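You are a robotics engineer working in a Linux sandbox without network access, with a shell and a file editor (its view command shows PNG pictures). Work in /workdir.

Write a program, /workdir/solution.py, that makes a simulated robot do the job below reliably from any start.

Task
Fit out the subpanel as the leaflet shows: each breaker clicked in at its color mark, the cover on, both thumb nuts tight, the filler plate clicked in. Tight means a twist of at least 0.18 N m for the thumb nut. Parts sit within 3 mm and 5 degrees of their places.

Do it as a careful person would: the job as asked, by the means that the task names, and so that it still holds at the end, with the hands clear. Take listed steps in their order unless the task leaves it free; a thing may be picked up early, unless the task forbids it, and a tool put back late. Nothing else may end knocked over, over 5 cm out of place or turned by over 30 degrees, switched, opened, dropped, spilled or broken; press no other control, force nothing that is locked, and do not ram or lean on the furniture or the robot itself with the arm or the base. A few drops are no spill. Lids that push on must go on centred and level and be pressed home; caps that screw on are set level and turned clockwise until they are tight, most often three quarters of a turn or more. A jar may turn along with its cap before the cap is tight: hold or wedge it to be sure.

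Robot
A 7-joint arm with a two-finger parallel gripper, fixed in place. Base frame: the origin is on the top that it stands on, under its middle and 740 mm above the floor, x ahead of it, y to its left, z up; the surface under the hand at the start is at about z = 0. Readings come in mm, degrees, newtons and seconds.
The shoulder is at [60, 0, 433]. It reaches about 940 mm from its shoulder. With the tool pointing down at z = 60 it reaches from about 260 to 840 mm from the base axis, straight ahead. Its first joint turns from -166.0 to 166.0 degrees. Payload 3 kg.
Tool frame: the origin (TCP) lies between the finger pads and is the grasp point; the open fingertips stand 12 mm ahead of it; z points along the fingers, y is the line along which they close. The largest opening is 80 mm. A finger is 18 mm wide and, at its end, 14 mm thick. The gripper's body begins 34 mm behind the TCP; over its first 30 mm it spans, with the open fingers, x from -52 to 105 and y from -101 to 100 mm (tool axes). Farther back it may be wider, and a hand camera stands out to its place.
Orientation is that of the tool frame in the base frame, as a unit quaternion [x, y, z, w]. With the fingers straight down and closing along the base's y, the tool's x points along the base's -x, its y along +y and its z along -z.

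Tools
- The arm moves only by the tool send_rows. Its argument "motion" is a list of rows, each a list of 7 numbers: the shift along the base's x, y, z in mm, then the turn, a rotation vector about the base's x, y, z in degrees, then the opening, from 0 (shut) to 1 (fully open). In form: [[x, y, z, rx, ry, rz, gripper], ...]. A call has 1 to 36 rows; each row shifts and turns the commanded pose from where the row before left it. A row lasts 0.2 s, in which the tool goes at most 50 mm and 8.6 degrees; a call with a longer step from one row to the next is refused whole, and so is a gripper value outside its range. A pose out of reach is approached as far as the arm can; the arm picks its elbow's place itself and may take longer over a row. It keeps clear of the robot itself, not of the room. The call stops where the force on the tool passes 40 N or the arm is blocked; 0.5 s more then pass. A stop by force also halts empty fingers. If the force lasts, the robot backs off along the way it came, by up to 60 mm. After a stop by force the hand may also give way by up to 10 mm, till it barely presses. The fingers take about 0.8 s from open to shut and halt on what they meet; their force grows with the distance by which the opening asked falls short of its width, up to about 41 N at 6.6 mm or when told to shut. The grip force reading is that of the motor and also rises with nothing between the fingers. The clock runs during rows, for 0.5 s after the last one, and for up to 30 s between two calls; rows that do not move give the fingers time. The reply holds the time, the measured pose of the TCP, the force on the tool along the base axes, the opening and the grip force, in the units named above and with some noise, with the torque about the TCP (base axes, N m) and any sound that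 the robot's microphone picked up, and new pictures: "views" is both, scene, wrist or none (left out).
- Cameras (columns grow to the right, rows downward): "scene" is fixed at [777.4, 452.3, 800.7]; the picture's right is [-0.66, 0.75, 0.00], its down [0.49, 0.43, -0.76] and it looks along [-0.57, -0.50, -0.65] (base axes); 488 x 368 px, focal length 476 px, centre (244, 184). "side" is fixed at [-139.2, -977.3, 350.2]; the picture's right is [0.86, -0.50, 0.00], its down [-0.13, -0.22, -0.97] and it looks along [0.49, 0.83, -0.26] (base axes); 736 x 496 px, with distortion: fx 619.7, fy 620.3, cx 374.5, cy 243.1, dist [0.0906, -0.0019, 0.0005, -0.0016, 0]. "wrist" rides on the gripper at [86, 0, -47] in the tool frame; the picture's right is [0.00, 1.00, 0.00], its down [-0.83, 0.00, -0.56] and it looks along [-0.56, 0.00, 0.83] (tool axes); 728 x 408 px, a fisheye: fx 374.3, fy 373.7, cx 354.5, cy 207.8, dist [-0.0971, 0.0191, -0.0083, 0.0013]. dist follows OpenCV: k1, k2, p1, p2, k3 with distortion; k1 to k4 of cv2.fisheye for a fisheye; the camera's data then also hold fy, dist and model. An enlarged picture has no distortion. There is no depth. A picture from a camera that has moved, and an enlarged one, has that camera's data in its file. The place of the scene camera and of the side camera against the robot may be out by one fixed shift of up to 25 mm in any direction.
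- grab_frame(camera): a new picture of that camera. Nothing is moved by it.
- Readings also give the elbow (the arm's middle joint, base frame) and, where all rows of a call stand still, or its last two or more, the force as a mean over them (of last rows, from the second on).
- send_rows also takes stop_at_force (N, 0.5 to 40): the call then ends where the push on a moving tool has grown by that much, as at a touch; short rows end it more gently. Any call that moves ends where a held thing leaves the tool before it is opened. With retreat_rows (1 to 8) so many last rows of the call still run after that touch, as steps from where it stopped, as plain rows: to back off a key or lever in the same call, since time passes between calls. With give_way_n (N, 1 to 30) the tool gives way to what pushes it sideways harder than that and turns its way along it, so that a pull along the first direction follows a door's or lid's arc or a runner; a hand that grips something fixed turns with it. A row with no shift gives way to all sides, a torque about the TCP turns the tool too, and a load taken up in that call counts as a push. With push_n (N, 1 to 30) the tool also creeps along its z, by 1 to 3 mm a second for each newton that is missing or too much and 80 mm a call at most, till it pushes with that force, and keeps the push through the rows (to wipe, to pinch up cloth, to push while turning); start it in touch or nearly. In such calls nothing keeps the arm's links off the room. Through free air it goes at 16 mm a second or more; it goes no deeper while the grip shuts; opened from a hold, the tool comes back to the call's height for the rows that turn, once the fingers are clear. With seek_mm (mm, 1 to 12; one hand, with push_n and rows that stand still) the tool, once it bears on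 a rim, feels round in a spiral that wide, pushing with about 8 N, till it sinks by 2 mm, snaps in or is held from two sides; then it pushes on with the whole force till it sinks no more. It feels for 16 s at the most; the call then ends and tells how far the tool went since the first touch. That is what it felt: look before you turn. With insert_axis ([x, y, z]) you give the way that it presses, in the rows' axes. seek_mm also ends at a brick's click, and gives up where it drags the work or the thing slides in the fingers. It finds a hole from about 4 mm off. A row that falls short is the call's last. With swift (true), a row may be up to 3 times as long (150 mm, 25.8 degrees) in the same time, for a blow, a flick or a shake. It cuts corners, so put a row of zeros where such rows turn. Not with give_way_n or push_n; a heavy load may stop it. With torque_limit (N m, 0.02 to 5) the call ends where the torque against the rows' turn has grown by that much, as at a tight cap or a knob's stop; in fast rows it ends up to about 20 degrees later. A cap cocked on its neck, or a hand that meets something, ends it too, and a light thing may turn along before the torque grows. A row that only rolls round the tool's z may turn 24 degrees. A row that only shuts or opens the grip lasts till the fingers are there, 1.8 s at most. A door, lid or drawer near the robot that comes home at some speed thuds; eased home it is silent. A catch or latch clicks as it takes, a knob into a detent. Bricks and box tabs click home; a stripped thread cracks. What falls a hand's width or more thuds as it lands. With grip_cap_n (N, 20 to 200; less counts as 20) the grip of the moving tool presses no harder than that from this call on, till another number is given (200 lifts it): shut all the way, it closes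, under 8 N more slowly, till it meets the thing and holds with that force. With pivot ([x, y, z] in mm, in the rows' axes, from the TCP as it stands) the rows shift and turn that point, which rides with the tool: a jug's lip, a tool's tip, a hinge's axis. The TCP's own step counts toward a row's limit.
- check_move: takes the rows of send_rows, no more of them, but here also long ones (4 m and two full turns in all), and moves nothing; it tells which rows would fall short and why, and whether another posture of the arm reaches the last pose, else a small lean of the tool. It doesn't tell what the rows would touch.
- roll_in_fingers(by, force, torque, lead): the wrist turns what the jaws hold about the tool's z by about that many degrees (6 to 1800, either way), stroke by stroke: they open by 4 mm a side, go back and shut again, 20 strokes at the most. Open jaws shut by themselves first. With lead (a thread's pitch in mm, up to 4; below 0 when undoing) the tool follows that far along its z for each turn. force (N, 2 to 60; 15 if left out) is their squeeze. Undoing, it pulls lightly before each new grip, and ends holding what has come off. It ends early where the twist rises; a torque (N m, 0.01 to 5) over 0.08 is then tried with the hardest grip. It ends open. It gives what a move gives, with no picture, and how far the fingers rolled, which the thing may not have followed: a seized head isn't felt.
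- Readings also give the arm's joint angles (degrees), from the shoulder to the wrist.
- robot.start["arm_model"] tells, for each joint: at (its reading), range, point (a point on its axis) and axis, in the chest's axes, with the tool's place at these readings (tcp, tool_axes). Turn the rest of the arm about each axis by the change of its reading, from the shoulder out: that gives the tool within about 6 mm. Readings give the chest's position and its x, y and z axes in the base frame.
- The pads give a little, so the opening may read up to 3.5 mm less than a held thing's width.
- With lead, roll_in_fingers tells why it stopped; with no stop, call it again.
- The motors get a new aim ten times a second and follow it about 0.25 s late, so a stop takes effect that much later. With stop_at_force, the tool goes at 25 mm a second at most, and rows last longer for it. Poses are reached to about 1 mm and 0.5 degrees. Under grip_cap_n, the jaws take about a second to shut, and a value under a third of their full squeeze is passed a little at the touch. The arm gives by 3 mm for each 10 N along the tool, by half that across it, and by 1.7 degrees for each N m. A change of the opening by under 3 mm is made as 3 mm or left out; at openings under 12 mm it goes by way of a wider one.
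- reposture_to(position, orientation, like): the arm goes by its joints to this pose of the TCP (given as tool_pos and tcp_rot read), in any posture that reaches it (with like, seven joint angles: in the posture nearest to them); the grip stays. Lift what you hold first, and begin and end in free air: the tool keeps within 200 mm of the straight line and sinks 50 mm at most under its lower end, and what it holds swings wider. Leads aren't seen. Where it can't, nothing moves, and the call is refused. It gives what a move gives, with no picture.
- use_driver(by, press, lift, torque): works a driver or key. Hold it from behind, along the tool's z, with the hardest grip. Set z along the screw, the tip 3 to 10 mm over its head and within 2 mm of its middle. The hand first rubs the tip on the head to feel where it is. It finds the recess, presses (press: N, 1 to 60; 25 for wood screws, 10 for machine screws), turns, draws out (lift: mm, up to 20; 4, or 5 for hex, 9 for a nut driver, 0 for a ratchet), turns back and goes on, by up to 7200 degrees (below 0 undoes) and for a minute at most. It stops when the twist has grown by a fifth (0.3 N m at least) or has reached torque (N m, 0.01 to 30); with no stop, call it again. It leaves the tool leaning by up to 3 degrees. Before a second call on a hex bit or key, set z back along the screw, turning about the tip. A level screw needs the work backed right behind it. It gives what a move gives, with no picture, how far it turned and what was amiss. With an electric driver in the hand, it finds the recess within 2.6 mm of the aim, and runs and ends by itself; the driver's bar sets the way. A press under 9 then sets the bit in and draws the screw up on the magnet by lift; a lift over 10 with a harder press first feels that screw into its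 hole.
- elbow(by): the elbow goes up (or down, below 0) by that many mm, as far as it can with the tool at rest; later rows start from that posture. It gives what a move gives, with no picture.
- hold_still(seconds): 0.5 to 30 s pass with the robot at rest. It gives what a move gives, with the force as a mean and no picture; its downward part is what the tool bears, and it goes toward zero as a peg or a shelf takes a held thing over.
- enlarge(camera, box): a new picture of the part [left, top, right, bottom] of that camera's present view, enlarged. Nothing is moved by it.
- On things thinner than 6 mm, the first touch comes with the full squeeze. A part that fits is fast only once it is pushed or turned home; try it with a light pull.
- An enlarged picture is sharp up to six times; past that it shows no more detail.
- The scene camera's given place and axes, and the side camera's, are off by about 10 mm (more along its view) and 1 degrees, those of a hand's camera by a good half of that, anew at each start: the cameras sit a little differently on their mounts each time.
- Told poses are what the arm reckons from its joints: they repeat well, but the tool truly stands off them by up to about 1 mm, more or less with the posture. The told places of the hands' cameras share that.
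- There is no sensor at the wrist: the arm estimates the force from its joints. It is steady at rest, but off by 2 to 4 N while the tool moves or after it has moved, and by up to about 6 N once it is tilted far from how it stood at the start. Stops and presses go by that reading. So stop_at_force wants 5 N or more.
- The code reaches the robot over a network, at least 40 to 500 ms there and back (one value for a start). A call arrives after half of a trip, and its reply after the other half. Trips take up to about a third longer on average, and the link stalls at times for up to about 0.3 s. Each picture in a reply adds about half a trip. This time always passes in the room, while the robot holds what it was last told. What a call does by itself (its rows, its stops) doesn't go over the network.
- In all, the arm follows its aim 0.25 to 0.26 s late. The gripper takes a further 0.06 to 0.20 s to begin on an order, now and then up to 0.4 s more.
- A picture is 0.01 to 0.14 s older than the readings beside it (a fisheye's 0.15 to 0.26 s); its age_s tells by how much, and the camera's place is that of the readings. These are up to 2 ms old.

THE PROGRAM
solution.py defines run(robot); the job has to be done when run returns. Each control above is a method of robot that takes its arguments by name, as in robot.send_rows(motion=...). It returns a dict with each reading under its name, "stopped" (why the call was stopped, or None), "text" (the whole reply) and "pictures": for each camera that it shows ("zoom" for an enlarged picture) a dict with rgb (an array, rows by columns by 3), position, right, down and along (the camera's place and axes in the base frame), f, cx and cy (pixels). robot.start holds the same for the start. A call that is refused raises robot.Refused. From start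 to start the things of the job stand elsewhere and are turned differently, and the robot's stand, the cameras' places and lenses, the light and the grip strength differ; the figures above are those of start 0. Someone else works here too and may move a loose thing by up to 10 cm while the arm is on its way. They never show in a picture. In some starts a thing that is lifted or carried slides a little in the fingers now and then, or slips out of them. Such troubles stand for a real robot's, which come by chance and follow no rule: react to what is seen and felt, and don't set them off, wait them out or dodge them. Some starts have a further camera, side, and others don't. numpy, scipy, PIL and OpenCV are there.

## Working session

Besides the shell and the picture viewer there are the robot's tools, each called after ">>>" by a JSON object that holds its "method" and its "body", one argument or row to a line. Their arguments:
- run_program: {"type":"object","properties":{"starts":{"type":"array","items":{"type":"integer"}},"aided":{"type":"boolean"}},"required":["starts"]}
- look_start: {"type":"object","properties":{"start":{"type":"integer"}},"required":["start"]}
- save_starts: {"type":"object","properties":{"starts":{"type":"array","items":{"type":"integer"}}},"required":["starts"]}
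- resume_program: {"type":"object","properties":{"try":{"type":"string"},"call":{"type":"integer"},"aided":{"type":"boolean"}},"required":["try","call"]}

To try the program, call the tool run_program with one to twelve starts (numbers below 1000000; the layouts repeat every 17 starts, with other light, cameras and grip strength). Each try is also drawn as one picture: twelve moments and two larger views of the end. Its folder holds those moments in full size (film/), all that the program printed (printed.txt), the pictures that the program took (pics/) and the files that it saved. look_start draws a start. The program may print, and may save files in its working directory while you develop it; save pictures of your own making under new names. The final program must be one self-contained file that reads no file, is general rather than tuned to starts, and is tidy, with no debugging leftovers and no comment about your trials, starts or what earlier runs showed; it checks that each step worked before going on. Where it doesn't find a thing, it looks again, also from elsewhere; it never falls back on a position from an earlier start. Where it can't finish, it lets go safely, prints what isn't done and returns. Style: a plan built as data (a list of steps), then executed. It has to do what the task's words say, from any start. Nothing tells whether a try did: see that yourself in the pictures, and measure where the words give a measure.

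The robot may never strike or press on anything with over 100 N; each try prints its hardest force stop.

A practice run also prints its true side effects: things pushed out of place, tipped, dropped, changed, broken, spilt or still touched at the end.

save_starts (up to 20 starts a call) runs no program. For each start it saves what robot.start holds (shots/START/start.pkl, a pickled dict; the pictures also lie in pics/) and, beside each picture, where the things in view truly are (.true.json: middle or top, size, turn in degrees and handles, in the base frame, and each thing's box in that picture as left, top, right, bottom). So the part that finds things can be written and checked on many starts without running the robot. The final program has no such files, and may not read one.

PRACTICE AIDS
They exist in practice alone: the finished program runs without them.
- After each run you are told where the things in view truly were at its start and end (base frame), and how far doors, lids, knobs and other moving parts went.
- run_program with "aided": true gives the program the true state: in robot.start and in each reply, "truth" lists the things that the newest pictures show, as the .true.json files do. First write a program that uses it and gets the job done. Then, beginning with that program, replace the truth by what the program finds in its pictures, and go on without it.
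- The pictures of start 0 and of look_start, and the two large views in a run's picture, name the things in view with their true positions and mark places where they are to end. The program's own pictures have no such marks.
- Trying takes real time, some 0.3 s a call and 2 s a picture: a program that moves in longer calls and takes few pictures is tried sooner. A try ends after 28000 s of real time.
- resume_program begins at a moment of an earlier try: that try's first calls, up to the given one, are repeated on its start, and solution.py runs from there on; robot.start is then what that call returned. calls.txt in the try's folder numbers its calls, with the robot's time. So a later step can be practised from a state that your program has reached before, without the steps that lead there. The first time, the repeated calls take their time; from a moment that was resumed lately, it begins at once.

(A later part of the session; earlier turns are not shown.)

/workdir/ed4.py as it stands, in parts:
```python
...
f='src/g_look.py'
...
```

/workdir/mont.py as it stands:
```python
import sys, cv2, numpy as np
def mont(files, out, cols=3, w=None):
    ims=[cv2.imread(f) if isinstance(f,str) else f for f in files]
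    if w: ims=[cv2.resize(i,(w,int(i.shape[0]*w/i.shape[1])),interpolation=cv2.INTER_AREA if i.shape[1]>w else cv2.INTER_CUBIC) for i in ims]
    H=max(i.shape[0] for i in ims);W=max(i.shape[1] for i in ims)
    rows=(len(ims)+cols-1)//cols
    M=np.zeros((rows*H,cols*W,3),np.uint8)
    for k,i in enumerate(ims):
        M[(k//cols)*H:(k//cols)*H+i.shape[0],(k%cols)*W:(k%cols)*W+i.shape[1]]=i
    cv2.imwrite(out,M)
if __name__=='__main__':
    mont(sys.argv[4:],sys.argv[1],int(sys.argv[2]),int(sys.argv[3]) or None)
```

```bash
cd /workdir && cat src/h_job.py; cat wrap.py
```

```text
# --------------------------------------------------------------------------
# The job
# --------------------------------------------------------------------------

@dataclass(eq=False)
class Fitting:
    """A step that fits one part; places are in the panel's frame. Steps of one stage may change places."""
    stage: int
    words: str
    kind: str
    places: list
    fasten: Callable

    def run(self, fitter):
        return fitter.fit(self)


@dataclass(eq=False)
class Pressing:
    """A step that sees to it that so many catches hold, as a part can jog its neighbour out of its catch.

    The fingertips press on each breaker either side of spot, which is in the breaker's frame."""
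    stage: int
    words: str
    catches: int
    spot: tuple
    opening: float

    def run(self, fitter):
        return fitter.press_breakers(self)


# Small level shifts with which a part is offered again, in the panel's frame.
WIGGLES = ((0, 0), (0, 0), (1.1, 0), (-1.1, 0), (0, 1.1), (0, -1.1))
NUT_START, NUT_TRAVEL = STUD_TOP - 3, 6.0
# The twist at which a nut counts as tight, well over what the job asks; and the last joint's stroke in turning it.
TIGHT = 0.28
STROKE = (-160.0, 70.0)


class Fitter:
    def __init__(self, robot):
        self.hand, self.bench = Hand(robot), Bench()
        self.lookout = Lookout(self.hand, self.bench)
        self.held = None  # the thing in the fingers
        self.hold = None  # the tool in its frame
        self.trail = []  # the way it has come
        self.last_seen = self.hand.pose[:3, 3]  # where to look first for a thing that has gone
        self.doubts = []

    # Taking a thing and putting it down

    def reach_for(self, thing, leg):
        """Brings the hand down to the leg's grip."""
        hand, G = self.hand, thing.pose @ leg.grip.hold
        near = G @ shift(z=-28)
        hand.go(perch_over(G))
        hand.creep(near)
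        hand.settle()
        hand.creep(G if leg.grip.width else shift(z=4) @ G)

    def slide(self, thing, leg):
        hand = self.hand
        self.reach_for(thing, leg)
        if hand.move(shift(z=-8) @ hand.aim, step=2, stop_at_force=6):
            raise Trouble("the fingertips found nothing to press on")
        hand.go(shift(z=-1.6) @ hand.aim, rest=1)
        step = leg.goal[:3, 3] - thing.pose[:3, 3]
        thing.pose = leg.goal
        hand.go(pose(step) @ hand.aim, step=5, stop_at_force=18)

    def take(self, thing, leg):
        hand = self.hand
        self.reach_for(thing, leg)
        hand.jaws(0)
        if not -4.5 < hand.gap - leg.grip.width < 2 or hand.gap < 1.5:
            hand.jaws(leg.grip.opening)
            raise Trouble("the fingers did not close on it")
        self.held, self.hold, self.trail = thing, leg.grip.hold, [hand.aim]

    def carry(self, way):
        hand = self.hand
        hand.go(shift(z=12) @ hand.aim, step=20, stop_at_force=16)
        self.trail += way
        hand.go(*way, step=30, rest=2)
        self.check_hold()

    def check_gap(self):
        if self.hand.gap < 1.5:
            self.bench.things.remove(self.held)
            self.held, self.last_seen = None, (self.last_seen + self.hand.pose[:3, 3]) / 2 * [1, 1, 0]
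            raise Trouble("it slipped out of the fingers")

    def check_hold(self):
        self.check_gap()
        hold, support = self.lookout.hold_of(self.held, self.hold)
        slid, turned = apart(inv(hold), inv(self.hold))
        if support > 0.2 and (slid > 1.5 or turned > 1.5):
            self.hold = hold

    def lower(self, T, force=7.0, past=4.0):
        """Brings the tool straight down to T until it touches; gives the height over T at which it did."""
        hand = self.hand
        if hand.aim[2, 3] - T[2, 3] < 7 or hand.move(shift(z=6) @ T, step=20, stop_at_force=force):
            hand.move(shift(z=-past) @ T, step=2, stop_at_force=force)
        self.check_gap()
        return hand.pose[2, 3] - T[2, 3]

    def let_go(self, at):
        self.held.pose, self.held = at, None
        self.hand.jaws(min(max(self.hand.gap + 14, 24), FULL_GAP))

    def set_down(self, goal):
        T = goal @ self.hold
        self.hand.go(pose([*T[:2, 3], self.hand.aim[2, 3]], T[:3, :3]))
        if self.lower(T) > 7:
            raise Trouble("something is in the way on the bench")
        self.let_go(goal)

    def back_off(self):
        hand = self.hand
        hand.settle()
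        if hand.aim[2, 3] < UNSEEN_TOP:
            first = shift(z=12) @ hand.aim if hand.gap < 1.5 else hand.aim @ shift(z=-28)
            hand.move(first, perch_over(hand.aim), step=25)

    def put_back(self):
        """Takes the held thing back the way it came."""
        hand, way = self.hand, self.trail[1:]
        self.check_gap()
        if way:
            way = way[min(range(len(way)), key=lambda k: apart(way[k], hand.pose)[0])::-1]
            hand.move(shift(z=max(0, way[0][2, 3] - hand.aim[2, 3])) @ hand.aim, step=15)
            hand.move(*way, step=25)
        self.lower(self.trail[0], past=10)
        self.let_go(self.held.pose)

    def recover(self):
        """Frees the hand and draws it back."""
        if self.held:
            with suppress(Trouble):
                self.put_back()
        self.held = None
        self.back_off()

    # Fitting

    def over(self, place, height, wiggle=(0, 0)):
        """Brings the held thing exactly over its place, and gives the tool's pose there."""
        T = place @ shift(*wiggle) @ self.hold
        self.hand.move(shift(z=height) @ T, step=20, stop_at_force=8)
        self.hand.settle()
        self.hand.move(shift(z=height) @ T, stop_at_force=8)
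        return T

    def feel_in(self, T, force, slack):
        """Presses the held thing down towards T, feeling round wherever it bears; tells whether it got there."""
        hand = self.hand
        height = hand.pose[2, 3] - T[2, 3]
        for _ in range(3):
            hand.move(rest=3, push_n=force, seek_mm=4)
            before, height = height, hand.pose[2, 3] - T[2, 3]
            self.check_gap()
            if height < slack or before - height < 2:
                break
        return height < slack

    def press(self, done):
        """Presses down on what lies just under the fingertips, harder each time, till done() holds."""
        deep = shift(z=-22) @ self.hand.aim
        for force, step in ((22, 2), (30, 3), (38, 5)):
            self.hand.move(deep, step=step, stop_at_force=force)
            self.hand.settle()
            if done():
                return

    def press_home(self, T):
        """Lets go of a thing that sits in its place and presses on its shoulders; takes it again if it has not clicked."""
        hand, released = self.hand, self.hand.aim
        hand.jaws(max(hand.gap + 5.5, 13))
        if not hand.clicked:
            hand.move(shift(z=max(0, released[2, 3] - T[2, 3])) @ T)
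        self.press(lambda: hand.clicked)
        if hand.clicked:
            return True
        hand.move(released, rest=1)
        hand.jaws(0)
        return False

    def click_in(self, place, clear):
        hand = self.hand
        for wiggle in WIGGLES:
            T = self.over(place, clear, wiggle)
            hand.sounds = ""
            if clear > 20:
                hand.move(shift(z=15) @ T, step=20, stop_at_force=8)
            if self.feel_in(T, 14, 5) and self.press_home(T):
                return
            hand.go(shift(z=clear) @ T, step=10, rest=2)
            self.check_hold()
        raise Trouble("it does not click in")

    def fit_breaker(self, place, aside):
        if np.any(aside):
            self.hand.creep(pose(unit(aside) * 8 + 20 * UP) @ place @ self.hold)
        self.click_in(pose(unit(aside)) @ place, 16 if np.any(aside) else 80)

    def press_breakers(self, step):
        hand = self.hand
        tips = [thing.pose @ shift(*step.spot) for thing in self.bench.things if thing.fitted and "breaker" in thing.kind]
        tips.sort(key=lambda T: T[:3, 3] @ T[:3, 0])
        ways = [[shift(z=50 + FINGERTIP) @ T @ turn("z", yaw) @ TOOL_DOWN for T in tips] for yaw in (0, 180)]

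        def all_hold():
            return hand.catches >= step.catches

        for _ in range(2):
            if all_hold():
                return True
            hand.jaws(step.opening)
            with suppress(Trouble):
                for above in self.lookout.stand_at(ways) or []:
                    hand.go(above)
                    hand.creep(shift(z=-45) @ above)
                    self.press(all_hold)
                    hand.go(above)
            self.back_off()
        if not all_hold():
            self.doubts.append(f"{step.words}: one was heard to pop out, and not to click in again")
        return True

    def fit_filler(self, place, aside):
        self.click_in(place, 14)

    def put_over_studs(self, place, clear, slack):
        hand = self.hand
        for wiggle in WIGGLES:
            T = self.over(place, clear, wiggle)
            if self.lower(T) < slack or self.feel_in(T, 9, slack):
                return
            hand.go(shift(z=clear) @ hand.aim, step=10, rest=2)
            self.check_hold()
        raise Trouble("it does not go over the stud")

    def fit_cover(self, place, aside):
        self.put_over_studs(place, 16, 2.5)

    def fit_nut(self, place, aside):
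        """Runs the nut down in brisk strokes; it is tight once it has withstood that twist and three slow ones."""
        hand, withstood = self.hand, 0
        self.put_over_studs(place, 7, 1.6)
        lowest = hand.aim[2, 3] - NUT_TRAVEL
        for _ in range(30):
            first = hand.joints[6]
            stroke, spin = ((max(STROKE[1] - first, 1), 20), (45, 3), (14, 3), (14, 3))[withstood]
            withstood = 0 if hand.roll(stroke, spin, torque_limit=TIGHT) else withstood + 1
            if withstood == 4:
                hand.roll(30, 3)  # finger tight: as far as the pads can take it
                return
            hand.jaws(36)
            hand.move(shift(z=max((first - hand.joints[6]) / 360, lowest - hand.aim[2, 3])) @ hand.aim)
            hand.roll(STROKE[0] - hand.joints[6], 20)
            hand.jaws(0)
            self.check_gap()
        if hand.move(shift(z=7) @ hand.aim, step=2, stop_at_force=6):
            raise Trouble("its thread does not take")
        self.doubts.append("tightening a thumb nut, which is on its thread but never withstood the twist")

    # A step from start to end

    def aside_of(self, step, place):
        """How far from its place a breaker comes down, to keep off those that are in."""
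        offsets = [apply(inv(place), thing.middle)[0] for thing in self.bench.things if thing.fitted]
        return -14 * sum(np.sign(x) for x in offsets if abs(x) < 45) * place[:3, 0] * ("breaker" in step.kind)

    def choose(self, step, banned):
        places = [self.lookout.panel.pose @ place for place in step.places]
        aside = self.aside_of(step, places[0])
        planners = [Planner(self.bench, thing, places, aside, banned)
                    for thing in self.bench.all(step.kind) if not thing.fitted]
        for stage in range(4):
            options = [(planner.thing, planner.leg(stage)) for planner in planners]
            if any(leg for _, leg in options):
                return *min((option for option in options if option[1]), key=lambda option: option[1].cost), aside
        return None

    def run_leg(self, step, thing, leg, aside):
        if not leg.grip.width:
            self.slide(thing, leg)
        else:
            self.take(thing, leg)
            self.carry(leg.way)
            if leg.final:
                step.fasten(self, leg.goal, aside)
                thing.fitted = True
                if self.held:
                    self.let_go(leg.goal)
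            else:
                self.set_down(leg.goal)
        self.back_off()

    def fit(self, step):
        """Tells whether the step got done."""
        hand, banned = self.hand, []
        lost = all(thing.fitted for thing in self.bench.all(step.kind))
        for _ in range(18):
            try:
                if lost:
                    self.lookout.seek(step.kind, self.last_seen)
                lost, choice = False, self.choose(step, banned)
                if choice is None:
                    return False
                thing, leg, aside = choice
                hand.jaws(leg.grip.opening)
                planned, self.last_seen = thing.pose, thing.middle
                if not hand.swing(leg.posture, self.bench.room()):
                    banned.append(leg.posture)
                elif not self.lookout.confirm(thing):
                    self.bench.things.remove(thing)
                    lost = True
                elif (np.array(apart(planned, thing.pose)) > (5, 5)).any():
                    continue
                elif not hand.can_pass([*approach(thing.pose @ leg.grip.hold), *leg.way, leg.goal @ leg.grip.hold]):
                    banned.append(leg.posture)
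                else:
                    self.run_leg(step, thing, leg, aside)
                    if thing.fitted:
                        return True
            except Trouble as trouble:
                print(f"{step.words}: {trouble}")
                self.recover()
                lost = bool(self.lookout.missing([step.kind]))
        return False


def build_plan():
    plan, slot = [], 0
    for colour, poles in MARKS:
        plan.append(Fitting(0, f"the {colour} breaker at slot {slot + 1}", f"{colour} breaker",
                            [shift(slot_x(slot, poles), SLOT_Y, SEAT)], Fitter.fit_breaker))
        slot += poles
    plan.append(Pressing(1, "pressing the breakers home", len(MARKS), (0, 0, SHOULDER_TOP), 52.0))
    plan.append(Fitting(2, "the cover", "cover", [shift(z=RIM)], Fitter.fit_cover))
    plan += [Fitting(3, f"the {side} thumb nut", "thumb nut", [shift(*stud, NUT_START)], Fitter.fit_nut)
             for side, stud in zip(("left", "right"), STUDS)]
    plan.append(Fitting(4, "the filler plate", "filler plate",
                        [flat(slot_x(slot), SLOT_Y, yaw, FILLER_SEAT) for yaw in (0, 180)], Fitter.fit_filler))
    plan.append(Pressing(5, "the last check of the breakers", len(MARKS) + 1, (0, -8, NOSE_TOP), 22.0))
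    return plan


def execute(fitter, plan):
    """Takes the steps off the plan as they get done; one that fails is tried again after the rest of its stage."""
    failures = Counter()
    while plan:
        stage = [step for step in plan if step.stage == plan[0].stage]
        step = min(stage, key=failures.__getitem__)
        if failures[step] >= 3:
            return
        if step.run(fitter):
            plan.remove(step)
        else:
            failures[step] += 1


def run(robot):
    fitter, plan = Fitter(robot), build_plan()
    try:
        fitter.lookout.survey()
        execute(fitter, plan)
    except Trouble as trouble:
        print(f"Giving up: {trouble}")
    with suppress(Trouble):
        fitter.recover()
    undone = [step.words for step in plan] + fitter.doubts
    print("Not done: " + "; ".join(undone) if undone else "The subpanel is fitted out.")


# ======== development wrapper ========
import sys,pickle,os,json,time,traceback
np.set_printoptions(suppress=True,precision=2,linewidth=190)
_BORING=('clock','tool_pos','tcp_rot','force','mean force','moment','finger_gap','grasp_force','joint angles','elbow','chest position','chest axes',"joints allow a turn about the tool's z of",'stops so far')
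class _Spy:
    def __init__(s,robot,n=0): s._r=robot; s.start=robot.start; s.Refused=robot.Refused; s.n=n; s.clock=0; s.truth=None; s.pics=0
    def __getattr__(s,name):
        f=getattr(s._r,name)
        def g(**kw):
            s.n+=1
            try: r=f(**kw)
            except s.Refused as e: print(f'   #{s.n} {name} REFUSED {e}'); raise
            s.clock=r.get('clock',s.clock)
            if r.get('truth'): s.truth=r['truth']
            extra=[l[:230] for l in r['text'].split('\n') if l.split(':')[0] not in _BORING and l.strip()]
            if name in('grab_frame','enlarge'): s.pics+=1; print(f'   #{s.n} {name} pic{s.pics}',file=_CALLS)
            else:
                o={k:v for k,v in kw.items() if k not in('motion','position','orientation','like')}
                d=np.sum(kw['motion'],0)[:6].round(1) if 'motion' in kw else ''
                print(f'   #{s.n} {s.clock:.1f} {name} {len(kw.get("motion",""))} {d} {o} -> {r.get("tool_pos")} F{r.get("force")} gap {r.get("finger_gap")} {extra}',file=_CALLS)
                if any(('stopped' in l and 'as much as was asked' not in l) or 'reach' in l or 'heard' in l or ('short' in l and 'none' not in l) for l in extra) or name=='roll_in_fingers' or 'seek_mm' in kw: print(f'      #{s.n} {name}',extra)
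            return r
        return g
def _wrap(cls,name,after=None,before=None):
    f=getattr(cls,name) if isinstance(cls,type) else cls[name]
    def g(*a,**k):
        c=before(*a,**k) if before else None
        r=f(*a,**k)
        if after: after(r,c,*a,**k)
        return r
    if isinstance(cls,type): setattr(cls,name,g)
    else: cls[name]=g
def _six(T): return np.r_[T[:3,3],rotvec(T[:3,:3])]
def _say(*a): print(f'[{_SPY.n} t{_SPY.clock:.0f} p{_SPY.pics}]',*a)
def _truth(th):
    c=[np.array(t['centre']) for t in (_SPY.truth or []) if 'yaw' in t]
    if not c: return ''
    d=min((th.middle-x for x in c),key=np.linalg.norm); return f'err {d.round(1)}'
_wrap(globals(),'align',lambda r,c,m,p,s:_say('align',len(s),_six(r[0]),'panel',r[1][:3,3],round(yaw_of(r[1]),2),'res',[round(float(np.sqrt(((v.pixels(apply(inv(v.told@r[0])@r[1],P))-u)**2).mean())),2) for v,P,u in s]))
_wrap(globals(),'identify',lambda r,c,v,p:_say('identify',p[:2].round(),(r.kind,r.middle.round(),r.pose[2,:3].round(),_truth(r)) if r else None))
_LAST=[None]
_wrap(globals(),'locate',lambda r,c,*a,**k:_LAST.__setitem__(0,r))
_wrap(Lookout,'find_large',lambda r,c,*a:_say('found',r[0].kind,r[0].middle,round(yaw_of(r[0].pose),1),np.round(_LAST[0][1:3],2),_truth(r[0])))
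_wrap(Lookout,'confirm',lambda r,c,l,t:_say('confirm',r,t.kind,np.round(_LAST[0][1:3],2),'moved',np.round(apart(c,t.pose),1),t.middle,_truth(t)),lambda l,t:t.pose)
_wrap(Lookout,'hold_of',lambda r,c,l,t,h:_say('hold',round(r[1],2),'tool-frame shift',(apply(inv(r[0]),t.middle*0+h[:3,3])).round(2),'turn',rotvec((inv(r[0])@h)[:3,:3]).round(1)))
_wrap(Fitter,'lower',lambda r,c,f,T,**k:_say('lower',round(r,2),'off',(f.hand.pose[:2,3]-T[:2,3]).round(2),f.hand.force))
_wrap(Fitter,'take',lambda r,c,f,t,l:_say('took gap',f.hand.gap,'off',_six(inv(t.pose@l.grip.hold)@f.hand.pose)))
_wrap(Fitter,'feel_in',lambda r,c,f,T,*a:_say('feel',r,'off',apply(inv(f.lookout.panel.pose),[f.hand.pose[:3,3]])[0]-apply(inv(f.lookout.panel.pose),[T[:3,3]])[0]))
_REC=[0]
def _rec(f):
    _say('RECOVER'); _REC[0]+=1
    if _REC[0]>_OPT.get('recovers',9): raise RuntimeError('too many recoveries')
_wrap(Fitter,'recover',before=_rec)
_wrap(Hand,'roll',lambda r,c,h,d,s,**k:_say('roll',round(d),s,r,round(h.joints[6]-c),round(h.pose[2,3],1)) if k and not r else None,lambda h,*a,**k:h.joints[6])
def _save(f):
    pickle.dump(dict(things=[(t.kind,t.pose,t.fitted) for t in f.bench.things],firm=f.bench.feet,ground=f.bench.ground,catches=f.hand.catches,mount=f.hand.mount,plan=[s.words for s in _PLAN],n=_SPY.n,opening=f.hand.opening),open(f'state_{_SPY.n}.pkl','wb'))
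def _chosen(r,t0,f,step,b):
    if r: th,leg,_=r; _say('LEG',step.words,'final' if leg.final else 'slide' if not leg.grip.width else 'stage',f'cost {leg.cost:.0f} tilt {tilt_of(th.pose@leg.grip.hold):.0f} w {leg.grip.width:.0f}',th.middle.round(),'->',leg.goal[:3,3].round(),leg.posture.round(),f'{time.process_time()-t0:.1f}s')
    else: _say('NO LEG',step.words)
_wrap(Fitter,'choose',_chosen,lambda f,*a:(_save(f),time.process_time())[1])
_wrap(Fitter,'press_breakers',lambda r,c,f,s:_say('STEP',s.words,'catches',c,'->',f.hand.catches),lambda f,s:f.hand.catches)
_wrap(Fitter,'fit',lambda r,c,f,s:_say('STEP',s.words,r,f'real {time.time()-_T0:.0f}'))
_plain_run=run
def run(robot):
    global _SPY,_CALLS,_PLAN,_T0,_OPT
    sys.stdout=open('log.txt','w',buffering=1); _CALLS=open('moves.txt','w',buffering=1); _T0=time.time()
    _OPT=opt=json.load(open('/workdir/opt.json')); st=pickle.load(open(opt['state'],'rb')) if opt.get('state') else None
    _SPY=_Spy(robot,st['n'] if st else 0)
    f=Fitter(_SPY); _PLAN=build_plan()
    try:
        if opt.get('exp'):
            exec(open(opt['exp']).read(),dict(globals(),f=f,hand=f.hand,st=st,robot=_SPY)); return
        if st:
            f.bench.things=[Thing(*t) for t in st['things']]; f.bench.feet=st['firm']; f.bench.ground=st.get('ground',cv2.convexHull(st['firm'])); f.hand.catches=st.get('catches',opt.get('catches',0)); f.hand.mount=st['mount']; f.hand.opening=st['opening']; f.lookout.look()
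            _PLAN[:]=[s for s in _PLAN if s.words in st['plan']]
        else: f.lookout.survey(); _save(f)
        if 'only' in opt: _PLAN[:]=[s for k,s in enumerate(_PLAN) if k in opt['only']]
        execute(f,_PLAN)
    except Trouble as t: print('Giving up',t)
    except Exception: print(traceback.format_exc())
    print('LEFT',[s.words for s in _PLAN],f.doubts)
```

```bash
cd /workdir && ls runs | tail -20 && for s in 4012 4013 4014 4015 4016 4017 4018 4019 4020 4021 4022 4023; do echo "== $s"; cat runs/030_start$s/printed.txt | sort | uniq -c | sort -rn | head -12; done; ls runs/030_start4017; cat pics.py; cat dev.py
```

```text
025_start3022
025_start3023
025_start3024
025_start3025
026_start3021
027_start2016
028_start3021
029_start3021
030_start4012
030_start4013
030_start4014
030_start4015
030_start4016
030_start4017
030_start4018
030_start4019
030_start4020
030_start4021
030_start4022
030_start4023
== 4012
      3 the yellow breaker at slot 7: it does not click in
      2 the green breaker at slot 3: the arm did not get there: stopped in row 11: the held thing left the tool; the commanded pose is now the measured one
      1 the yellow breaker at slot 7: the arm did not get there: stopped in row 10: the held thing left the tool; the commanded pose is now the measured one
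      1 the red breaker at slot 2: the arm did not get there: out of reach
      1 The subpanel is fitted out.
== 4013
      1 the green breaker at slot 3: the arm did not get there: stopped in row 7: the held thing left the tool; the commanded pose is now the measured one
      1 The subpanel is fitted out.
== 4014
      1 the red breaker at slot 5: the arm did not get there: stopped in row 5: the held thing left the tool; the commanded pose is now the measured one
      1 the red breaker at slot 5: it does not click in
      1 The subpanel is fitted out.
== 4015
      1 The subpanel is fitted out.
== 4016
      1 the yellow breaker at slot 7: the arm did not get there: stopped in row 9: the held thing left the tool; the commanded pose is now the measured one
      1 the right thumb nut: the arm did not get there: stopped in row 11: the held thing left the tool; the commanded pose is now the measured one
      1 the red breaker at slot 5: the arm did not get there: stopped in row 29: the held thing left the tool; the commanded pose is now the measured one
      1 the blue breaker at slot 6: something is in the way on the bench
      1 the blue breaker at slot 1: the arm did not get there: stopped in row 1: the force on the tool changed by as much as was asked; the commanded pose now lies on the row's line, as far along as the tool got
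      1 The subpanel is fitted out.
== 4017
      1 the yellow breaker at slot 7: the arm did not get there: stopped in row 1: the held thing left the tool; the commanded pose is now the measured one
      1 the green breaker at slot 3: the arm did not get there: stopped in row 4: the held thing left the tool; the commanded pose is now the measured one
      1 the green breaker at slot 3: the arm did not get there: stopped in row 16: the held thing left the tool; the commanded pose is now the measured one
      1 the green breaker at slot 3: something is in the way on the bench
      1 the filler plate: the arm did not get there: stopped in row 15: the held thing left the tool; the commanded pose is now the measured one
      1 the blue breaker at slot 1: the arm did not get there: stopped in row 4: the held thing left the tool; the commanded pose is now the measured one
      1 the blue breaker at slot 1: the arm did not get there: stopped in row 2: the force on the tool changed by as much as was asked; the commanded pose now lies on the row's line, as far along as the tool got
      1 Not done: tightening a thumb nut, which is on its thread but never withstood the twist
== 4018
     31 the blue breaker at slot 6: the arm did not get there: stopped in row 1: the force on the tool changed by as much as was asked; the commanded pose now lies on the row's line, as far along as the tool got
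      6 the blue breaker at slot 6: it does not click in
      2 the blue breaker at slot 6: the arm did not get there: stopped in row 1: the force on the tool passed its limit at 40 N (the readings are from after the stop); the commanded pose is now the measured one
      1 the red breaker at slot 5: the arm did not get there: stopped in row 21: the held thing left the tool; the commanded pose is now the measured one
      1 the blue breaker at slot 6: the arm did not get there: stopped in row 8: the held thing left the tool; the commanded pose is now the measured one
      1 the blue breaker at slot 6: the arm did not get there: stopped in row 4: the held thing left the tool; the commanded pose is now the measured one
      1 the blue breaker at slot 6: the arm did not get there: stopped in row 12: the held thing left the tool; the commanded pose is now the measured one
      1 the blue breaker at slot 1: the arm did not get there: stopped in row 13: the held thing left the tool; the commanded pose is now the measured one
      1 Not done: the red breaker at slot 5; the blue breaker at slot 6; pressing the breakers home; the cover; the left thumb nut; the right thumb nut; the filler plate; the last check of the breakers
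== 4019
      1 the right thumb nut: it slipped out of the fingers
      1 the blue breaker at slot 6: the fingers did not close on it
      1 Not done: the right thumb nut; the filler plate; the last check of the breakers
== 4020
      1 The subpanel is fitted out.
== 4021
      1 the yellow breaker at slot 7: something is in the way on the bench
      1 the red breaker at slot 5: the arm did not get there: stopped in row 6: the held thing left the tool; the commanded pose is now the measured one
      1 the blue breaker at slot 6: something is in the way on the bench
      1 the blue breaker at slot 1: the arm did not get there: stopped in row 9: the held thing left the tool; the commanded pose is now the measured one
      1 The subpanel is fitted out.
== 4022
      1 the red breaker at slot 5: the arm did not get there: stopped in row 1: the held thing left the tool; the commanded pose is now the measured one
      1 the red breaker at slot 2: the arm did not get there: stopped in row 23: the held thing left the tool; the commanded pose is now the measured one
      1 the green breaker at slot 3: the arm did not get there: stopped in row 1: the held thing left the tool; the commanded pose is now the measured one
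      1 The subpanel is fitted out.
== 4023
      1 The subpanel is fitted out.
calls.txt
film
film.png
pics
printed.txt
solution.py
"""pics.py run [first last [cols [width]]]: list or show a run's pictures with the tool's place"""
exec(open('dev.py').read())
run=sys.argv[1]
fs=sorted((f for f in glob.glob(f'runs/{run}/pics/*.png') if '/000_' not in f),key=lambda f:int(f.split('/')[-1].split('_')[0]))
calls=[l.split() for l in open(f'runs/{run}/calls.txt')]
pc=[c for c in calls if c[3] in('grab_frame','enlarge')]
info=[]; full=None
for k,(f,c) in enumerate(zip(fs,pc),1):
    p=json.load(open(f[:-3]+'json')); info.append((k,c[0],c[1],f,np.round(p['position']).astype(int).tolist()))
if len(sys.argv)==2:
    print(' | '.join(f'{k}:#{n} {float(t):.0f}s {"W" if "wrist" in f else ""}{p}' for k,n,t,f,p in info))
else:
    ks=[int(x) for x in sys.argv[2].split(',')] if ',' in sys.argv[2] else range(*map(int,sys.argv[2].split(':')))
    cols,w=int(sys.argv[3]),int(sys.argv[4]); ims=[]
    for k in ks:
        _,n,t,f,p=info[k-1]; im=cv2.imread(f); im=(255*(im/255.)**.7).astype(np.uint8); s=w/max(im.shape[:2]); im=cv2.resize(im,None,fx=s,fy=s,interpolation=cv2.INTER_AREA)
        o=np.zeros((w,w,3),np.uint8); o[:im.shape[0],:im.shape[1]]=im[:w,:w]; cv2.putText(o,f'{k} #{n} {float(t):.0f}s',(3,14),0,.5,(0,255,255),1); ims.append(o)
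    ims+=[ims[0]*0]*(-len(ims)%cols)
    cv2.imwrite('pics.png',np.vstack([np.hstack(ims[i:i+cols]) for i in range(0,len(ims),cols)]))
import sys,glob,pickle,time,json
for f in ('a_geom','b_arm','c_view','c_shapes','d_find','e_hand','f_plan','g_look','h_job'): exec(open(f'src/{f}.py').read())
from mont import mont
np.set_printoptions(suppress=True,precision=2,linewidth=170)
KIND={'fif':'blue breaker','twe':'red breaker','dou':'green breaker','gro':'yellow breaker','fil':'filler plate','thu':'thumb nut'}
def draw(view,items,w=None):
    im=(255*(view.rgb[:,:,::-1]/255.)**.75).astype(np.uint8).copy()
    for shape,T in items:
        P,_=edge_points(shape,2.); ok=~rays_blocked(apply(inv(T),view.eye),P,shape.boxes)
        for u in view.project(apply(T,P[ok])): cv2.circle(im,(int(round(u[0]*8)),int(round(u[1]*8))),8,(0,255,0),-1,cv2.LINE_AA,3)
    return im if w is None else cv2.resize(im,(w,w*im.shape[0]//im.shape[1]),interpolation=cv2.INTER_AREA)
def runpic(run,k,mount=np.eye(4),screens=()):
    fs=sorted(f for f in glob.glob(f'runs/{run}/pics/*.png') if '000_' not in f)
    f=fs[k-1]; p=json.load(open(f[:-3]+'json')); p['rgb']=cv2.imread(f)[:,:,::-1].copy()
    return View(p,mount,screens)
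def state(run,n=None):
    fs=sorted(glob.glob(f'runs/{run}/state_*.pkl'),key=lambda s:int(s.split('_')[-1][:-4]))
    return pickle.load(open(fs[0] if n is None else f'runs/{run}/state_{n}.pkl','rb'))
```

```bash
cd /workdir && sed -n 555,730p runs/030_start4017/calls.txt | cut -c1-200
```

```text
555 916.8 s send_rows
556 918.4 s send_rows
557 919.4 s send_rows
558 920.4 s send_rows
559 923.5 s send_rows
560 923.6 s enlarge
561 924.6 s send_rows
562 925.5 s send_rows
563 926.3 s send_rows
564 927.0 s send_rows
565 928.6 s send_rows
566 929.6 s send_rows
567 930.5 s send_rows
568 931.3 s send_rows
569 934.3 s send_rows
570 935.3 s send_rows
571 939.0 s send_rows
572 940.4 s send_rows
573 941.1 s send_rows
574 943.7 s send_rows
575 944.7 s send_rows
576 947.2 s send_rows
577 948.6 s send_rows
578 949.4 s send_rows
579 951.9 s send_rows
580 953.1 s send_rows
581 955.6 s send_rows
582 957.0 s send_rows
583 957.7 s send_rows
584 960.7 s send_rows
585 961.7 s send_rows
586 966.2 s send_rows
587 967.6 s send_rows
588 968.4 s send_rows
589 971.3 s send_rows
590 972.5 s send_rows
591 976.2 s send_rows
592 977.2 s send_rows
593 977.9 s send_rows
594 980.9 s send_rows
595 982.1 s send_rows
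596 986.3 s send_rows
597 987.6 s send_rows
598 988.4 s send_rows
599 991.4 s send_rows
600 992.3 s send_rows
601 995.3 s send_rows
602 996.2 s send_rows
603 997.0 s send_rows
604 999.9 s send_rows
605 1001.1 s send_rows
606 1004.0 s send_rows
607 1005.0 s send_rows
608 1005.7 s send_rows
609 1008.7 s send_rows
610 1009.8 s send_rows
611 1012.8 s send_rows
612 1013.9 s send_rows
613 1014.7 s send_rows
614 1017.6 s send_rows
615 1018.6 s send_rows
616 1022.7 s send_rows
617 1024.1 s send_rows
618 1024.9 s send_rows
619 1027.8 s send_rows
620 1028.8 s send_rows
621 1031.8 s send_rows
622 1032.8 s send_rows
623 1033.5 s send_rows
624 1036.1 s send_rows
625 1037.0 s send_rows
626 1039.3 s send_rows
627 1040.2 s send_rows
628 1041.0 s send_rows
629 1042.0 s send_rows
630 1043.0 s send_rows
631 1044.8 s send_rows
632 1045.8 s send_rows
633 1046.5 s send_rows
634 1047.5 s send_rows
635 1048.6 s send_rows
636 1050.8 s send_rows
637 1051.7 s send_rows
638 1052.5 s send_rows
639 1053.4 s send_rows
640 1054.4 s send_rows
641 1055.4 s send_rows
642 1056.3 s send_rows
643 1057.1 s send_rows
644 1058.0 s send_rows
645 1059.0 s send_rows
646 1061.1 s send_rows
647 1062.0 s send_rows
648 1062.8 s send_rows
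649 1063.7 s send_rows
650 1064.7 s send_rows
651 1067.2 s send_rows
652 1068.2 s send_rows
653 1069.0 s send_rows
654 1069.9 s send_rows
655 1071.0 s send_rows
656 1072.1 s send_rows
657 1073.0 s send_rows
658 1073.8 s send_rows
659 1074.8 s send_rows
660 1076.1 s send_rows
661 1078.3 s send_rows
662 1079.3 s send_rows
663 1080.0 s send_rows
664 1081.0 s send_rows
665 1082.0 s send_rows
666 1083.7 s send_rows
667 1084.7 s send_rows
668 1085.4 s send_rows
669 1086.4 s send_rows
670 1087.3 s send_rows
671 1088.3 s send_rows
672 1089.3 s send_rows
673 1090.1 s send_rows
674 1091.0 s send_rows
675 1092.2 s send_rows
676 1094.5 s send_rows
677 1095.4 s send_rows
678 1096.2 s send_rows
679 1097.1 s send_rows
680 1098.1 s send_rows
681 1100.2 s send_rows
682 1101.2 s send_rows
683 1101.9 s send_rows
684 1102.9 s send_rows
685 1104.0 s send_rows
686 1105.0 s send_rows
687 1106.0 s send_rows
688 1106.8 s send_rows
689 1107.7 s send_rows
690 1108.8 s send_rows
691 1111.3 s send_rows
692 1112.3 s send_rows
693 1113.0 s send_rows
694 1114.0 s send_rows
695 1114.9 s send_rows
696 1116.7 s send_rows
697 1117.8 s send_rows
698 1118.6 s send_rows
699 1119.6 s send_rows
700 1120.7 s send_rows
701 1121.8 s send_rows
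702 1122.7 s send_rows
703 1123.5 s send_rows
704 1124.4 s send_rows
705 1125.5 s send_rows
706 1127.9 s send_rows
707 1128.8 s send_rows
708 1129.6 s send_rows
709 1130.5 s send_rows
710 1131.7 s send_rows
711 1133.8 s send_rows
712 1134.8 s send_rows
713 1135.5 s send_rows
714 1136.5 s send_rows
715 1137.4 s send_rows
716 1138.5 s send_rows
717 1139.5 s send_rows
718 1140.4 s send_rows
719 1141.8 s send_rows
720 1145.3 s reposture_to
721 1146.0 s send_rows
722 1146.1 s enlarge
723 1146.7 s check_move
724 1147.4 s send_rows
725 1151.8 s send_rows
726 1152.7 s send_rows
727 1154.4 s send_rows
728 1155.6 s send_rows
729 1156.6 s send_rows
730 1164.4 s send_rows
```

```bash
cd /workdir && python3 pics.py 030_start4019 | tr '|' '\n' | sed -n 52,75p; python3 pics.py 030_start4019 55,56,57,58,59,60 3 520; sed -n 535,562p runs/030_start4019/calls.txt
```

```text
 52:#369 624s [263, 292, 182] 
 53:#378 640s [337, -64, 194] 
 54:#390 656s [124, -538, 183] 
 55:#399 673s [373, 40, 179] 
 56:#532 862s [105, -638, 182] 
 57:#541 878s [284, -254, 180] 
 58:#557 911s W[252, -462, 601] 
 59:#558 912s [252, -462, 601] 
 60:#559 914s [252, -462, 601] 
 61:#560 916s [252, -462, 601] 
 62:#563 920s W[198, -332, 561] 
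 63:#566 924s W[81, -500, 600] 
 64:#567 925s [81, -500, 600] 
 65:#568 927s [81, -500, 600] 
 66:#569 928s [81, -500, 600] 
 67:#572 933s W[399, -368, 600] 
 68:#573 934s [398, -369, 600] 
 69:#576 938s W[75, -359, 560] 
 70:#579 942s W[303, -265, 560] 
 71:#582 946s W[274, -518, 560] 
 72:#583 947s [274, -518, 560] 
 73:#584 949s [274, -518, 560] 
 74:#587 955s W[379, -166, 560] 
 75:#590 959s W[84, -560, 561] 
535 867.9 s send_rows
536 868.9 s send_rows
537 870.6 s send_rows
538 871.8 s send_rows
539 872.8 s send_rows
540 877.6 s send_rows
541 877.7 s enlarge
542 878.7 s send_rows
543 879.7 s send_rows
544 880.5 s send_rows
545 881.3 s send_rows
546 882.6 s send_rows
547 896.7 s send_rows
548 898.4 s send_rows
549 899.4 s send_rows
550 900.1 s send_rows
551 902.9 s send_rows
552 904.1 s send_rows
553 905.1 s send_rows
554 906.4 s send_rows
555 909.9 s reposture_to
556 910.7 s send_rows
557 910.8 s grab_frame
558 911.8 s enlarge
559 913.6 s enlarge
560 915.5 s enlarge
561 919.2 s reposture_to
562 920.0 s send_rows
```

View /workdir/pics.png

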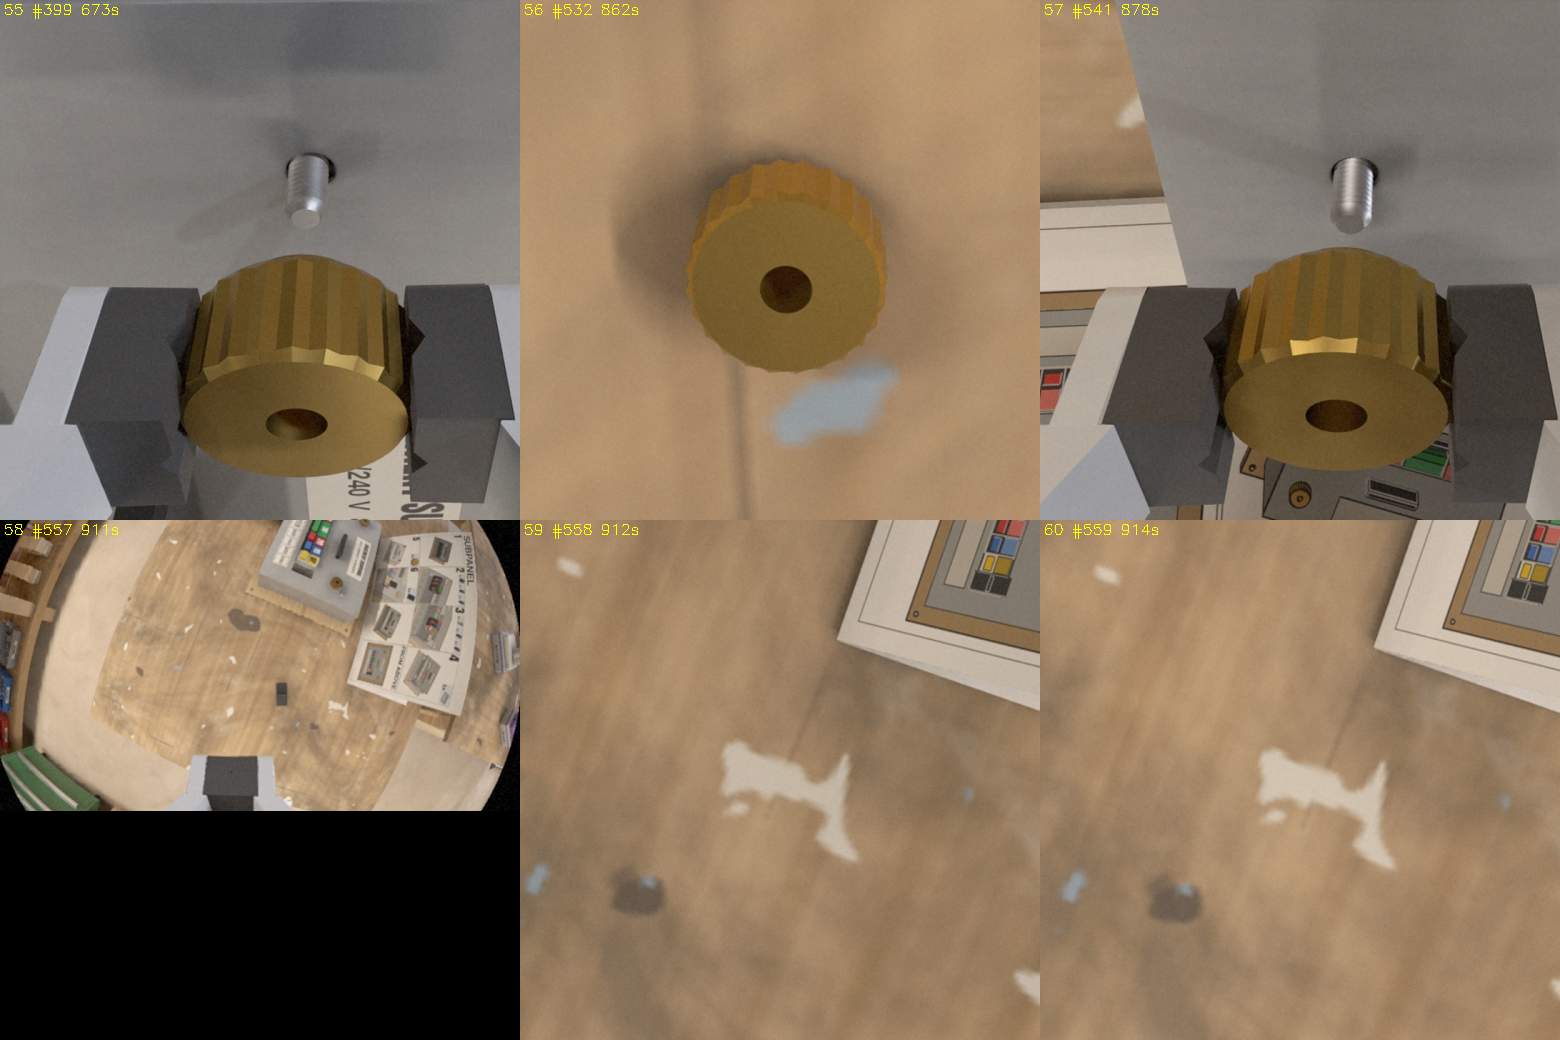

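```bash
cd /workdir && cat nuts.py; for r in runs/025_start30*; do echo $r; grep -h "roll " $r/log.txt | awk '{printf "%s/%s>%s  ", $5,$6,$8} END{print ""}'; done; cat exp_nut.py
```

```text
import sys,re
import numpy as np
for d in sys.argv[1:]:
    calls={}
    for l in open(d+'/moves.txt'):
        m=re.match(r"\s*#(\d+) \S+ send_rows \d+ \[(.*?)\] (\{.*?\}) -> \[(.*?)\]",l)
        if m: calls[int(m.group(1))]=(np.array(m.group(2).split(),float),m.group(3),np.array(m.group(4).split(','),float))
    stops={}; spans=[]; a=None
    for l in open(d+'/log.txt'):
        m=re.match(r"\[(\d+) .*?\] (.*)",l)
        if not m: continue
        n,t=int(m.group(1)),m.group(2)
        if t.startswith('roll'): stops[n]=(int(t.split()[2]),int(t.split()[4]))
        if t.startswith('LEG') and 'nut final' in t: a=n
        if t.startswith('STEP') and 'nut' in t: spans.append((a,n))
    out=[]
    for a,b in spans:
        ks=[k for k in range(a,b) if k in calls and 'torque' in calls[k][1]]
        turned=[stops[k][1] if k in stops else -calls[k][0][5] for k in ks]
        out.append(f'{sum(turned):5.0f} n{len(ks):2d} z{calls[ks[0]][2][2]:.1f}>{calls[ks[-1]][2][2]:.1f} '+' '.join(f'{t:.0f}'+('*' if k in stops else '') for k,t in list(zip(ks,turned))[-6:]))
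    print(d[-4:],' | '.join(f'{o:55s}' for o in out))
runs/025_start3011
188/20>30  186/20>120  45/3>1  14/3>2  14/3>11  190/20>16  45/3>0  14/3>7  14/3>8  
runs/025_start3013
183/20>126  45/3>0  14/3>0  14/3>5  224/20>184  45/3>8  14/3>2  14/3>13  
runs/025_start3015
83/20>19  218/20>24  192/20>22  45/3>0  14/3>11  14/3>1  201/20>54  45/3>3  14/3>2  14/3>7  
runs/025_start3020
194/20>13  45/3>29  14/3>2  14/3>4  199/20>152  45/3>4  14/3>2  14/3>2  
runs/025_start3021
168/20>12  179/20>90  179/20>58  45/3>10  228/20>111  180/20>44  45/3>5  229/20>28  45/3>1  14/3>2  14/3>2  175/20>51  222/20>36  176/20>44  223/20>14  45/3>1  14/3>-1  14/3>0  
runs/025_start3022
202/20>20  45/3>24  14/3>1  14/3>1  197/20>75  198/20>152  199/20>114  199/20>145  45/3>0  14/3>0  14/3>0  
runs/025_start3023
203/20>178  45/3>25  229/20>2  45/3>16  14/3>6  14/3>2  181/20>63  45/3>1  14/3>0  14/3>0  
runs/025_start3024
197/20>34  45/3>5  229/20>18  45/3>19  14/3>1  14/3>1  197/20>162  45/3>15  14/3>1  230/20>4  45/3>10  229/20>20  227/20>0  45/3>24  14/3>0  14/3>0  
runs/025_start3025

f.bench.things=[Thing(*t) for t in st['things']]; f.bench.feet=st['firm']; f.bench.mark_ground(); f.hand.mount=st['mount']; f.hand.opening=st['opening']; f.lookout.look()
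hand.catches=6
def mz(n=8):
    m=[]
    for _ in range(n):
        hand.move(rest=1); m.append(hand.reply['moment'][2])
    return f'{np.mean(m):.3f}+-{np.std(m):.3f}'
def yaw():
    hand.look([]); c=[t for t in robot.truth if 'nut' in t['name']]
    return min(c,key=lambda t:np.linalg.norm(np.array(t['centre'])-hand.pose[:3,3]))['yaw'] if c else None
plain_roll=hand.roll
def roll(d,s,**k):
    r=plain_roll(d,s,**k)
    if (k and not r) or d==6: print('   after',round(d),s,'j7',hand.joints[6],'nut',yaw(),'mz',mz())
    return r
hand.roll=roll
plain=Fitter.fit_nut
def fit_nut(self,place,aside):
    plain(self,place,aside)
    hand.jaws(36); print('   open j7',hand.joints[6],'nut',yaw(),'mz',mz())
    hand.jaws(0); print('   shut j7',hand.joints[6],'nut',yaw(),'mz',mz())
    for k in range(6):
        plain_roll(3,1.5); print('   twist j7',hand.joints[6],'nut',yaw(),'mz',mz(),hand.gap)
    hand.jaws(36); print('   open j7',hand.joints[6],'nut',yaw(),'mz',mz())
_PLAN[:]=[s for s in _PLAN if s.stage in(2,3)]
for s in _PLAN:
    if s.stage==3: s.fasten=fit_nut
execute(f,_PLAN)
```

```bash
cd /workdir && python3 pics.py 030_start4017 | tr '|' '\n' | sed -n 72,82p; python3 pics.py 030_start4017 76,77,78,79 4 390
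```

```text
 72:#511 844s [98, 342, 183] 
 73:#520 860s [437, 337, 194] 
 74:#532 875s [848, 251, 201] 
 75:#541 893s [140, 363, 210] 
 76:#551 910s [-10, 400, 183] 
 77:#560 924s [160, 373, 179] 
 78:#722 1146s [890, 205, 216] 
 79:#732 1166s [131, 400, 226] 
 80:#742 1182s [-11, 400, 182] 
 81:#751 1197s [370, 372, 179] 
 82:#835 1325s [811, 401, 200] 
```

View /workdir/pics.png

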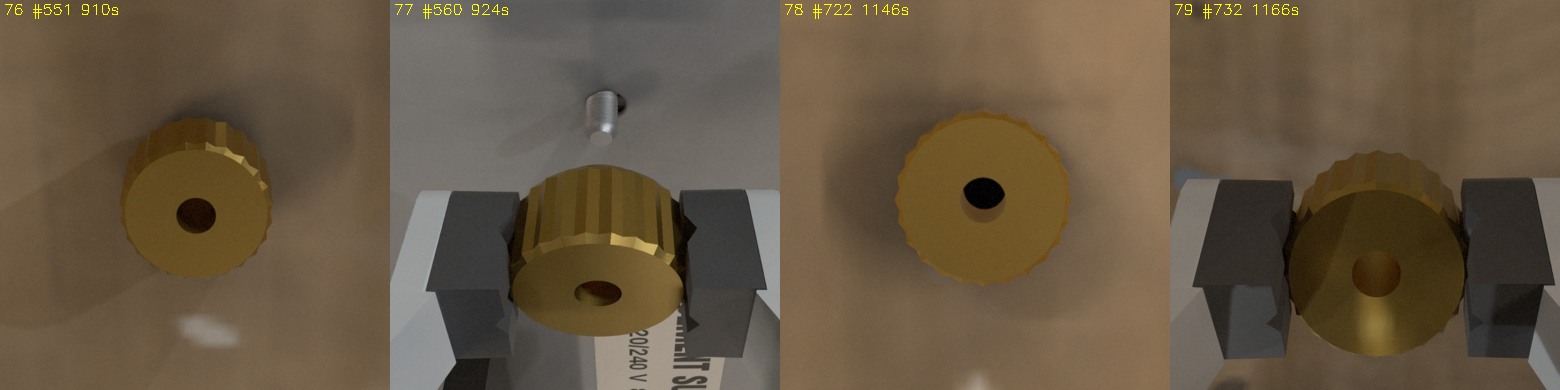

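```bash
cd /workdir && python3 pics.py 030_start4018 | tr '|' '\n' | sed -n 30,62p | tr '\n' '|'; cat shots/0/pics/*wrist*.true.json 2>/dev/null | head -60; ls shots/0 shots/0/pics
```

```text
 30:#123 231s [199, -307, 182] | 31:#132 245s [281, -75, 216] | 32:#150 271s [251, -469, 182] | 33:#159 286s [281, -114, 216] | 34:#175 312s [392, -588, 183] | 35:#178 316s [388, -584, 183] | 36:#187 333s [3, -305, 160] | 37:#197 350s [25, -506, 147] | 38:#207 370s [94, -386, 251] | 39:#218 387s [58, -449, 183] | 40:#227 400s [280, -325, 216] | 41:#242 424s [340, -484, 182] | 42:#259 455s W[318, -498, 560] | 43:#260 456s [318, -498, 560] | 44:#261 458s [318, -498, 560] | 45:#262 460s [318, -498, 560] | 46:#265 464s W[290, -445, 600] | 47:#266 466s [290, -445, 600] | 48:#269 471s W[472, -380, 560] | 49:#270 472s [472, -380, 560] | 50:#271 474s [472, -380, 560] | 51:#274 481s W[131, -556, 560] | 52:#277 485s W[428, -339, 600] | 53:#280 488s W[124, -497, 600] | 54:#283 492s W[226, -320, 560] | 55:#286 496s W[106, -358, 561] | 56:#287 497s [106, -358, 561] | 57:#290 502s W[325, -244, 560] | 58:#293 506s W[-50, -488, 600] | 59:#294 508s [-50, -488, 600] | 60:#297 513s W[522, -194, 600] | 61:#298 514s [522, -194, 600] | 62:#299 516s [522, -194, 600] |{"time_s": 0.0, "things": [{"name": "subpanel cover", "centre": [279.0, 275.0, 13.0], "size": [270.0, 220.0, 25.0], "yaw": -91.0, "tilt": 0, "foot_top_z": [0.0, 25.0], "box": [690, 110, 733, 227]}, {"name": "fifteen-amp breaker", "centre": [137.0, -273.0, 37.0], "size": [25.0, 76.0, 74.0], "yaw": -75.0, "tilt": 0, "foot_top_z": [0.0, 74.0], "box": [503, -7, 574, 88]}, {"name": "twenty-amp breaker", "centre": [247.0, -337.0, 12.0], "size": [25.0, 76.0, 76.0], "yaw": -93.0, "tilt": 90, "foot_top_z": [0.0, 25.0], "box": [421, 90, 514, 182]}, {"name":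 "double breaker", "centre": [411.0, -265.0, 37.0], "size": [50.0, 76.0, 74.0], "yaw": -87.0, "tilt": 0, "foot_top_z": [0.0, 74.0], "box": [467, 221, 527, 294]}, {"name": "twenty-amp breaker", "centre": [375.0, -375.0, 12.0], "size": [25.0, 76.0, 76.0], "yaw": 164.0, "tilt": 90, "foot_top_z": [0.0, 25.0], "box": [368, 199, 443, 270]}, {"name": "fifteen-amp breaker", "centre": [493.0, -396.0, 12.0], "size": [25.0, 76.0, 74.0], "yaw": -10.0, "tilt": 90, "foot_top_z": [0.0, 25.0], "box": [363, 263, 429, 320]}, {"name": "ground fault breaker", "centre": [183.0, -428.0, 37.0], "size": [25.0, 76.0, 74.0], "yaw": -80.0, "tilt": 0, "foot_top_z": [0.0, 74.0], "box": [353, 24, 395, 117]}, {"name": "thumb nut", "centre": [127.0, -514.0, 8.0], "size": [26.0, 26.0, 16.0], "yaw": 18.0, "tilt": 0, "foot_top_z": [0.0, 16.0], "box": [265, -3, 296, 25]}, {"name": "thumb nut", "centre": [377.0, -587.0, 8.0], "size": [26.0, 26.0, 16.0], "yaw": 95.0, "tilt": 0, "foot_top_z": [0.0, 16.0], "box": [227, 216, 250, 238]}, {"name": "filler plate", "centre": [233.0, -579.0, 13.0], "size": [24.0, 52.0, 25.0], "yaw": 115.0, "tilt": 0, "foot_top_z": [0.0, 25.0], "box": [202, 88, 250, 142]}]}shots/0:
pics
start.pkl

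shots/0/pics:
000_scene.json
000_scene.png
000_scene.true.json
000_side.json
000_side.png
000_side.true.json
000_wrist.json
000_wrist.png
000_wrist.true.json
```

```bash
cd /workdir && cat > /tmp/p.py <<'E'
exec(open('dev.py').read())
import glob
fs=sorted((f for f in glob.glob('runs/030_start4018/pics/*.png') if '/000_' not in f),key=lambda f:int(f.split('/')[-1].split('_')[0]))
ims=[cv2.imread(fs[k-1]) for k in (8,7,57,54)]
ims=[(255*(i/255.)**.7).astype(np.uint8) for i in ims]
ims=[cv2.resize(i,(910,510)) for i in ims]
cv2.imwrite('pics.png',np.vstack([np.hstack(ims[:2]),np.hstack(ims[2:])]))
E
python3 /tmp/p.py
```

```text
(no output)
```

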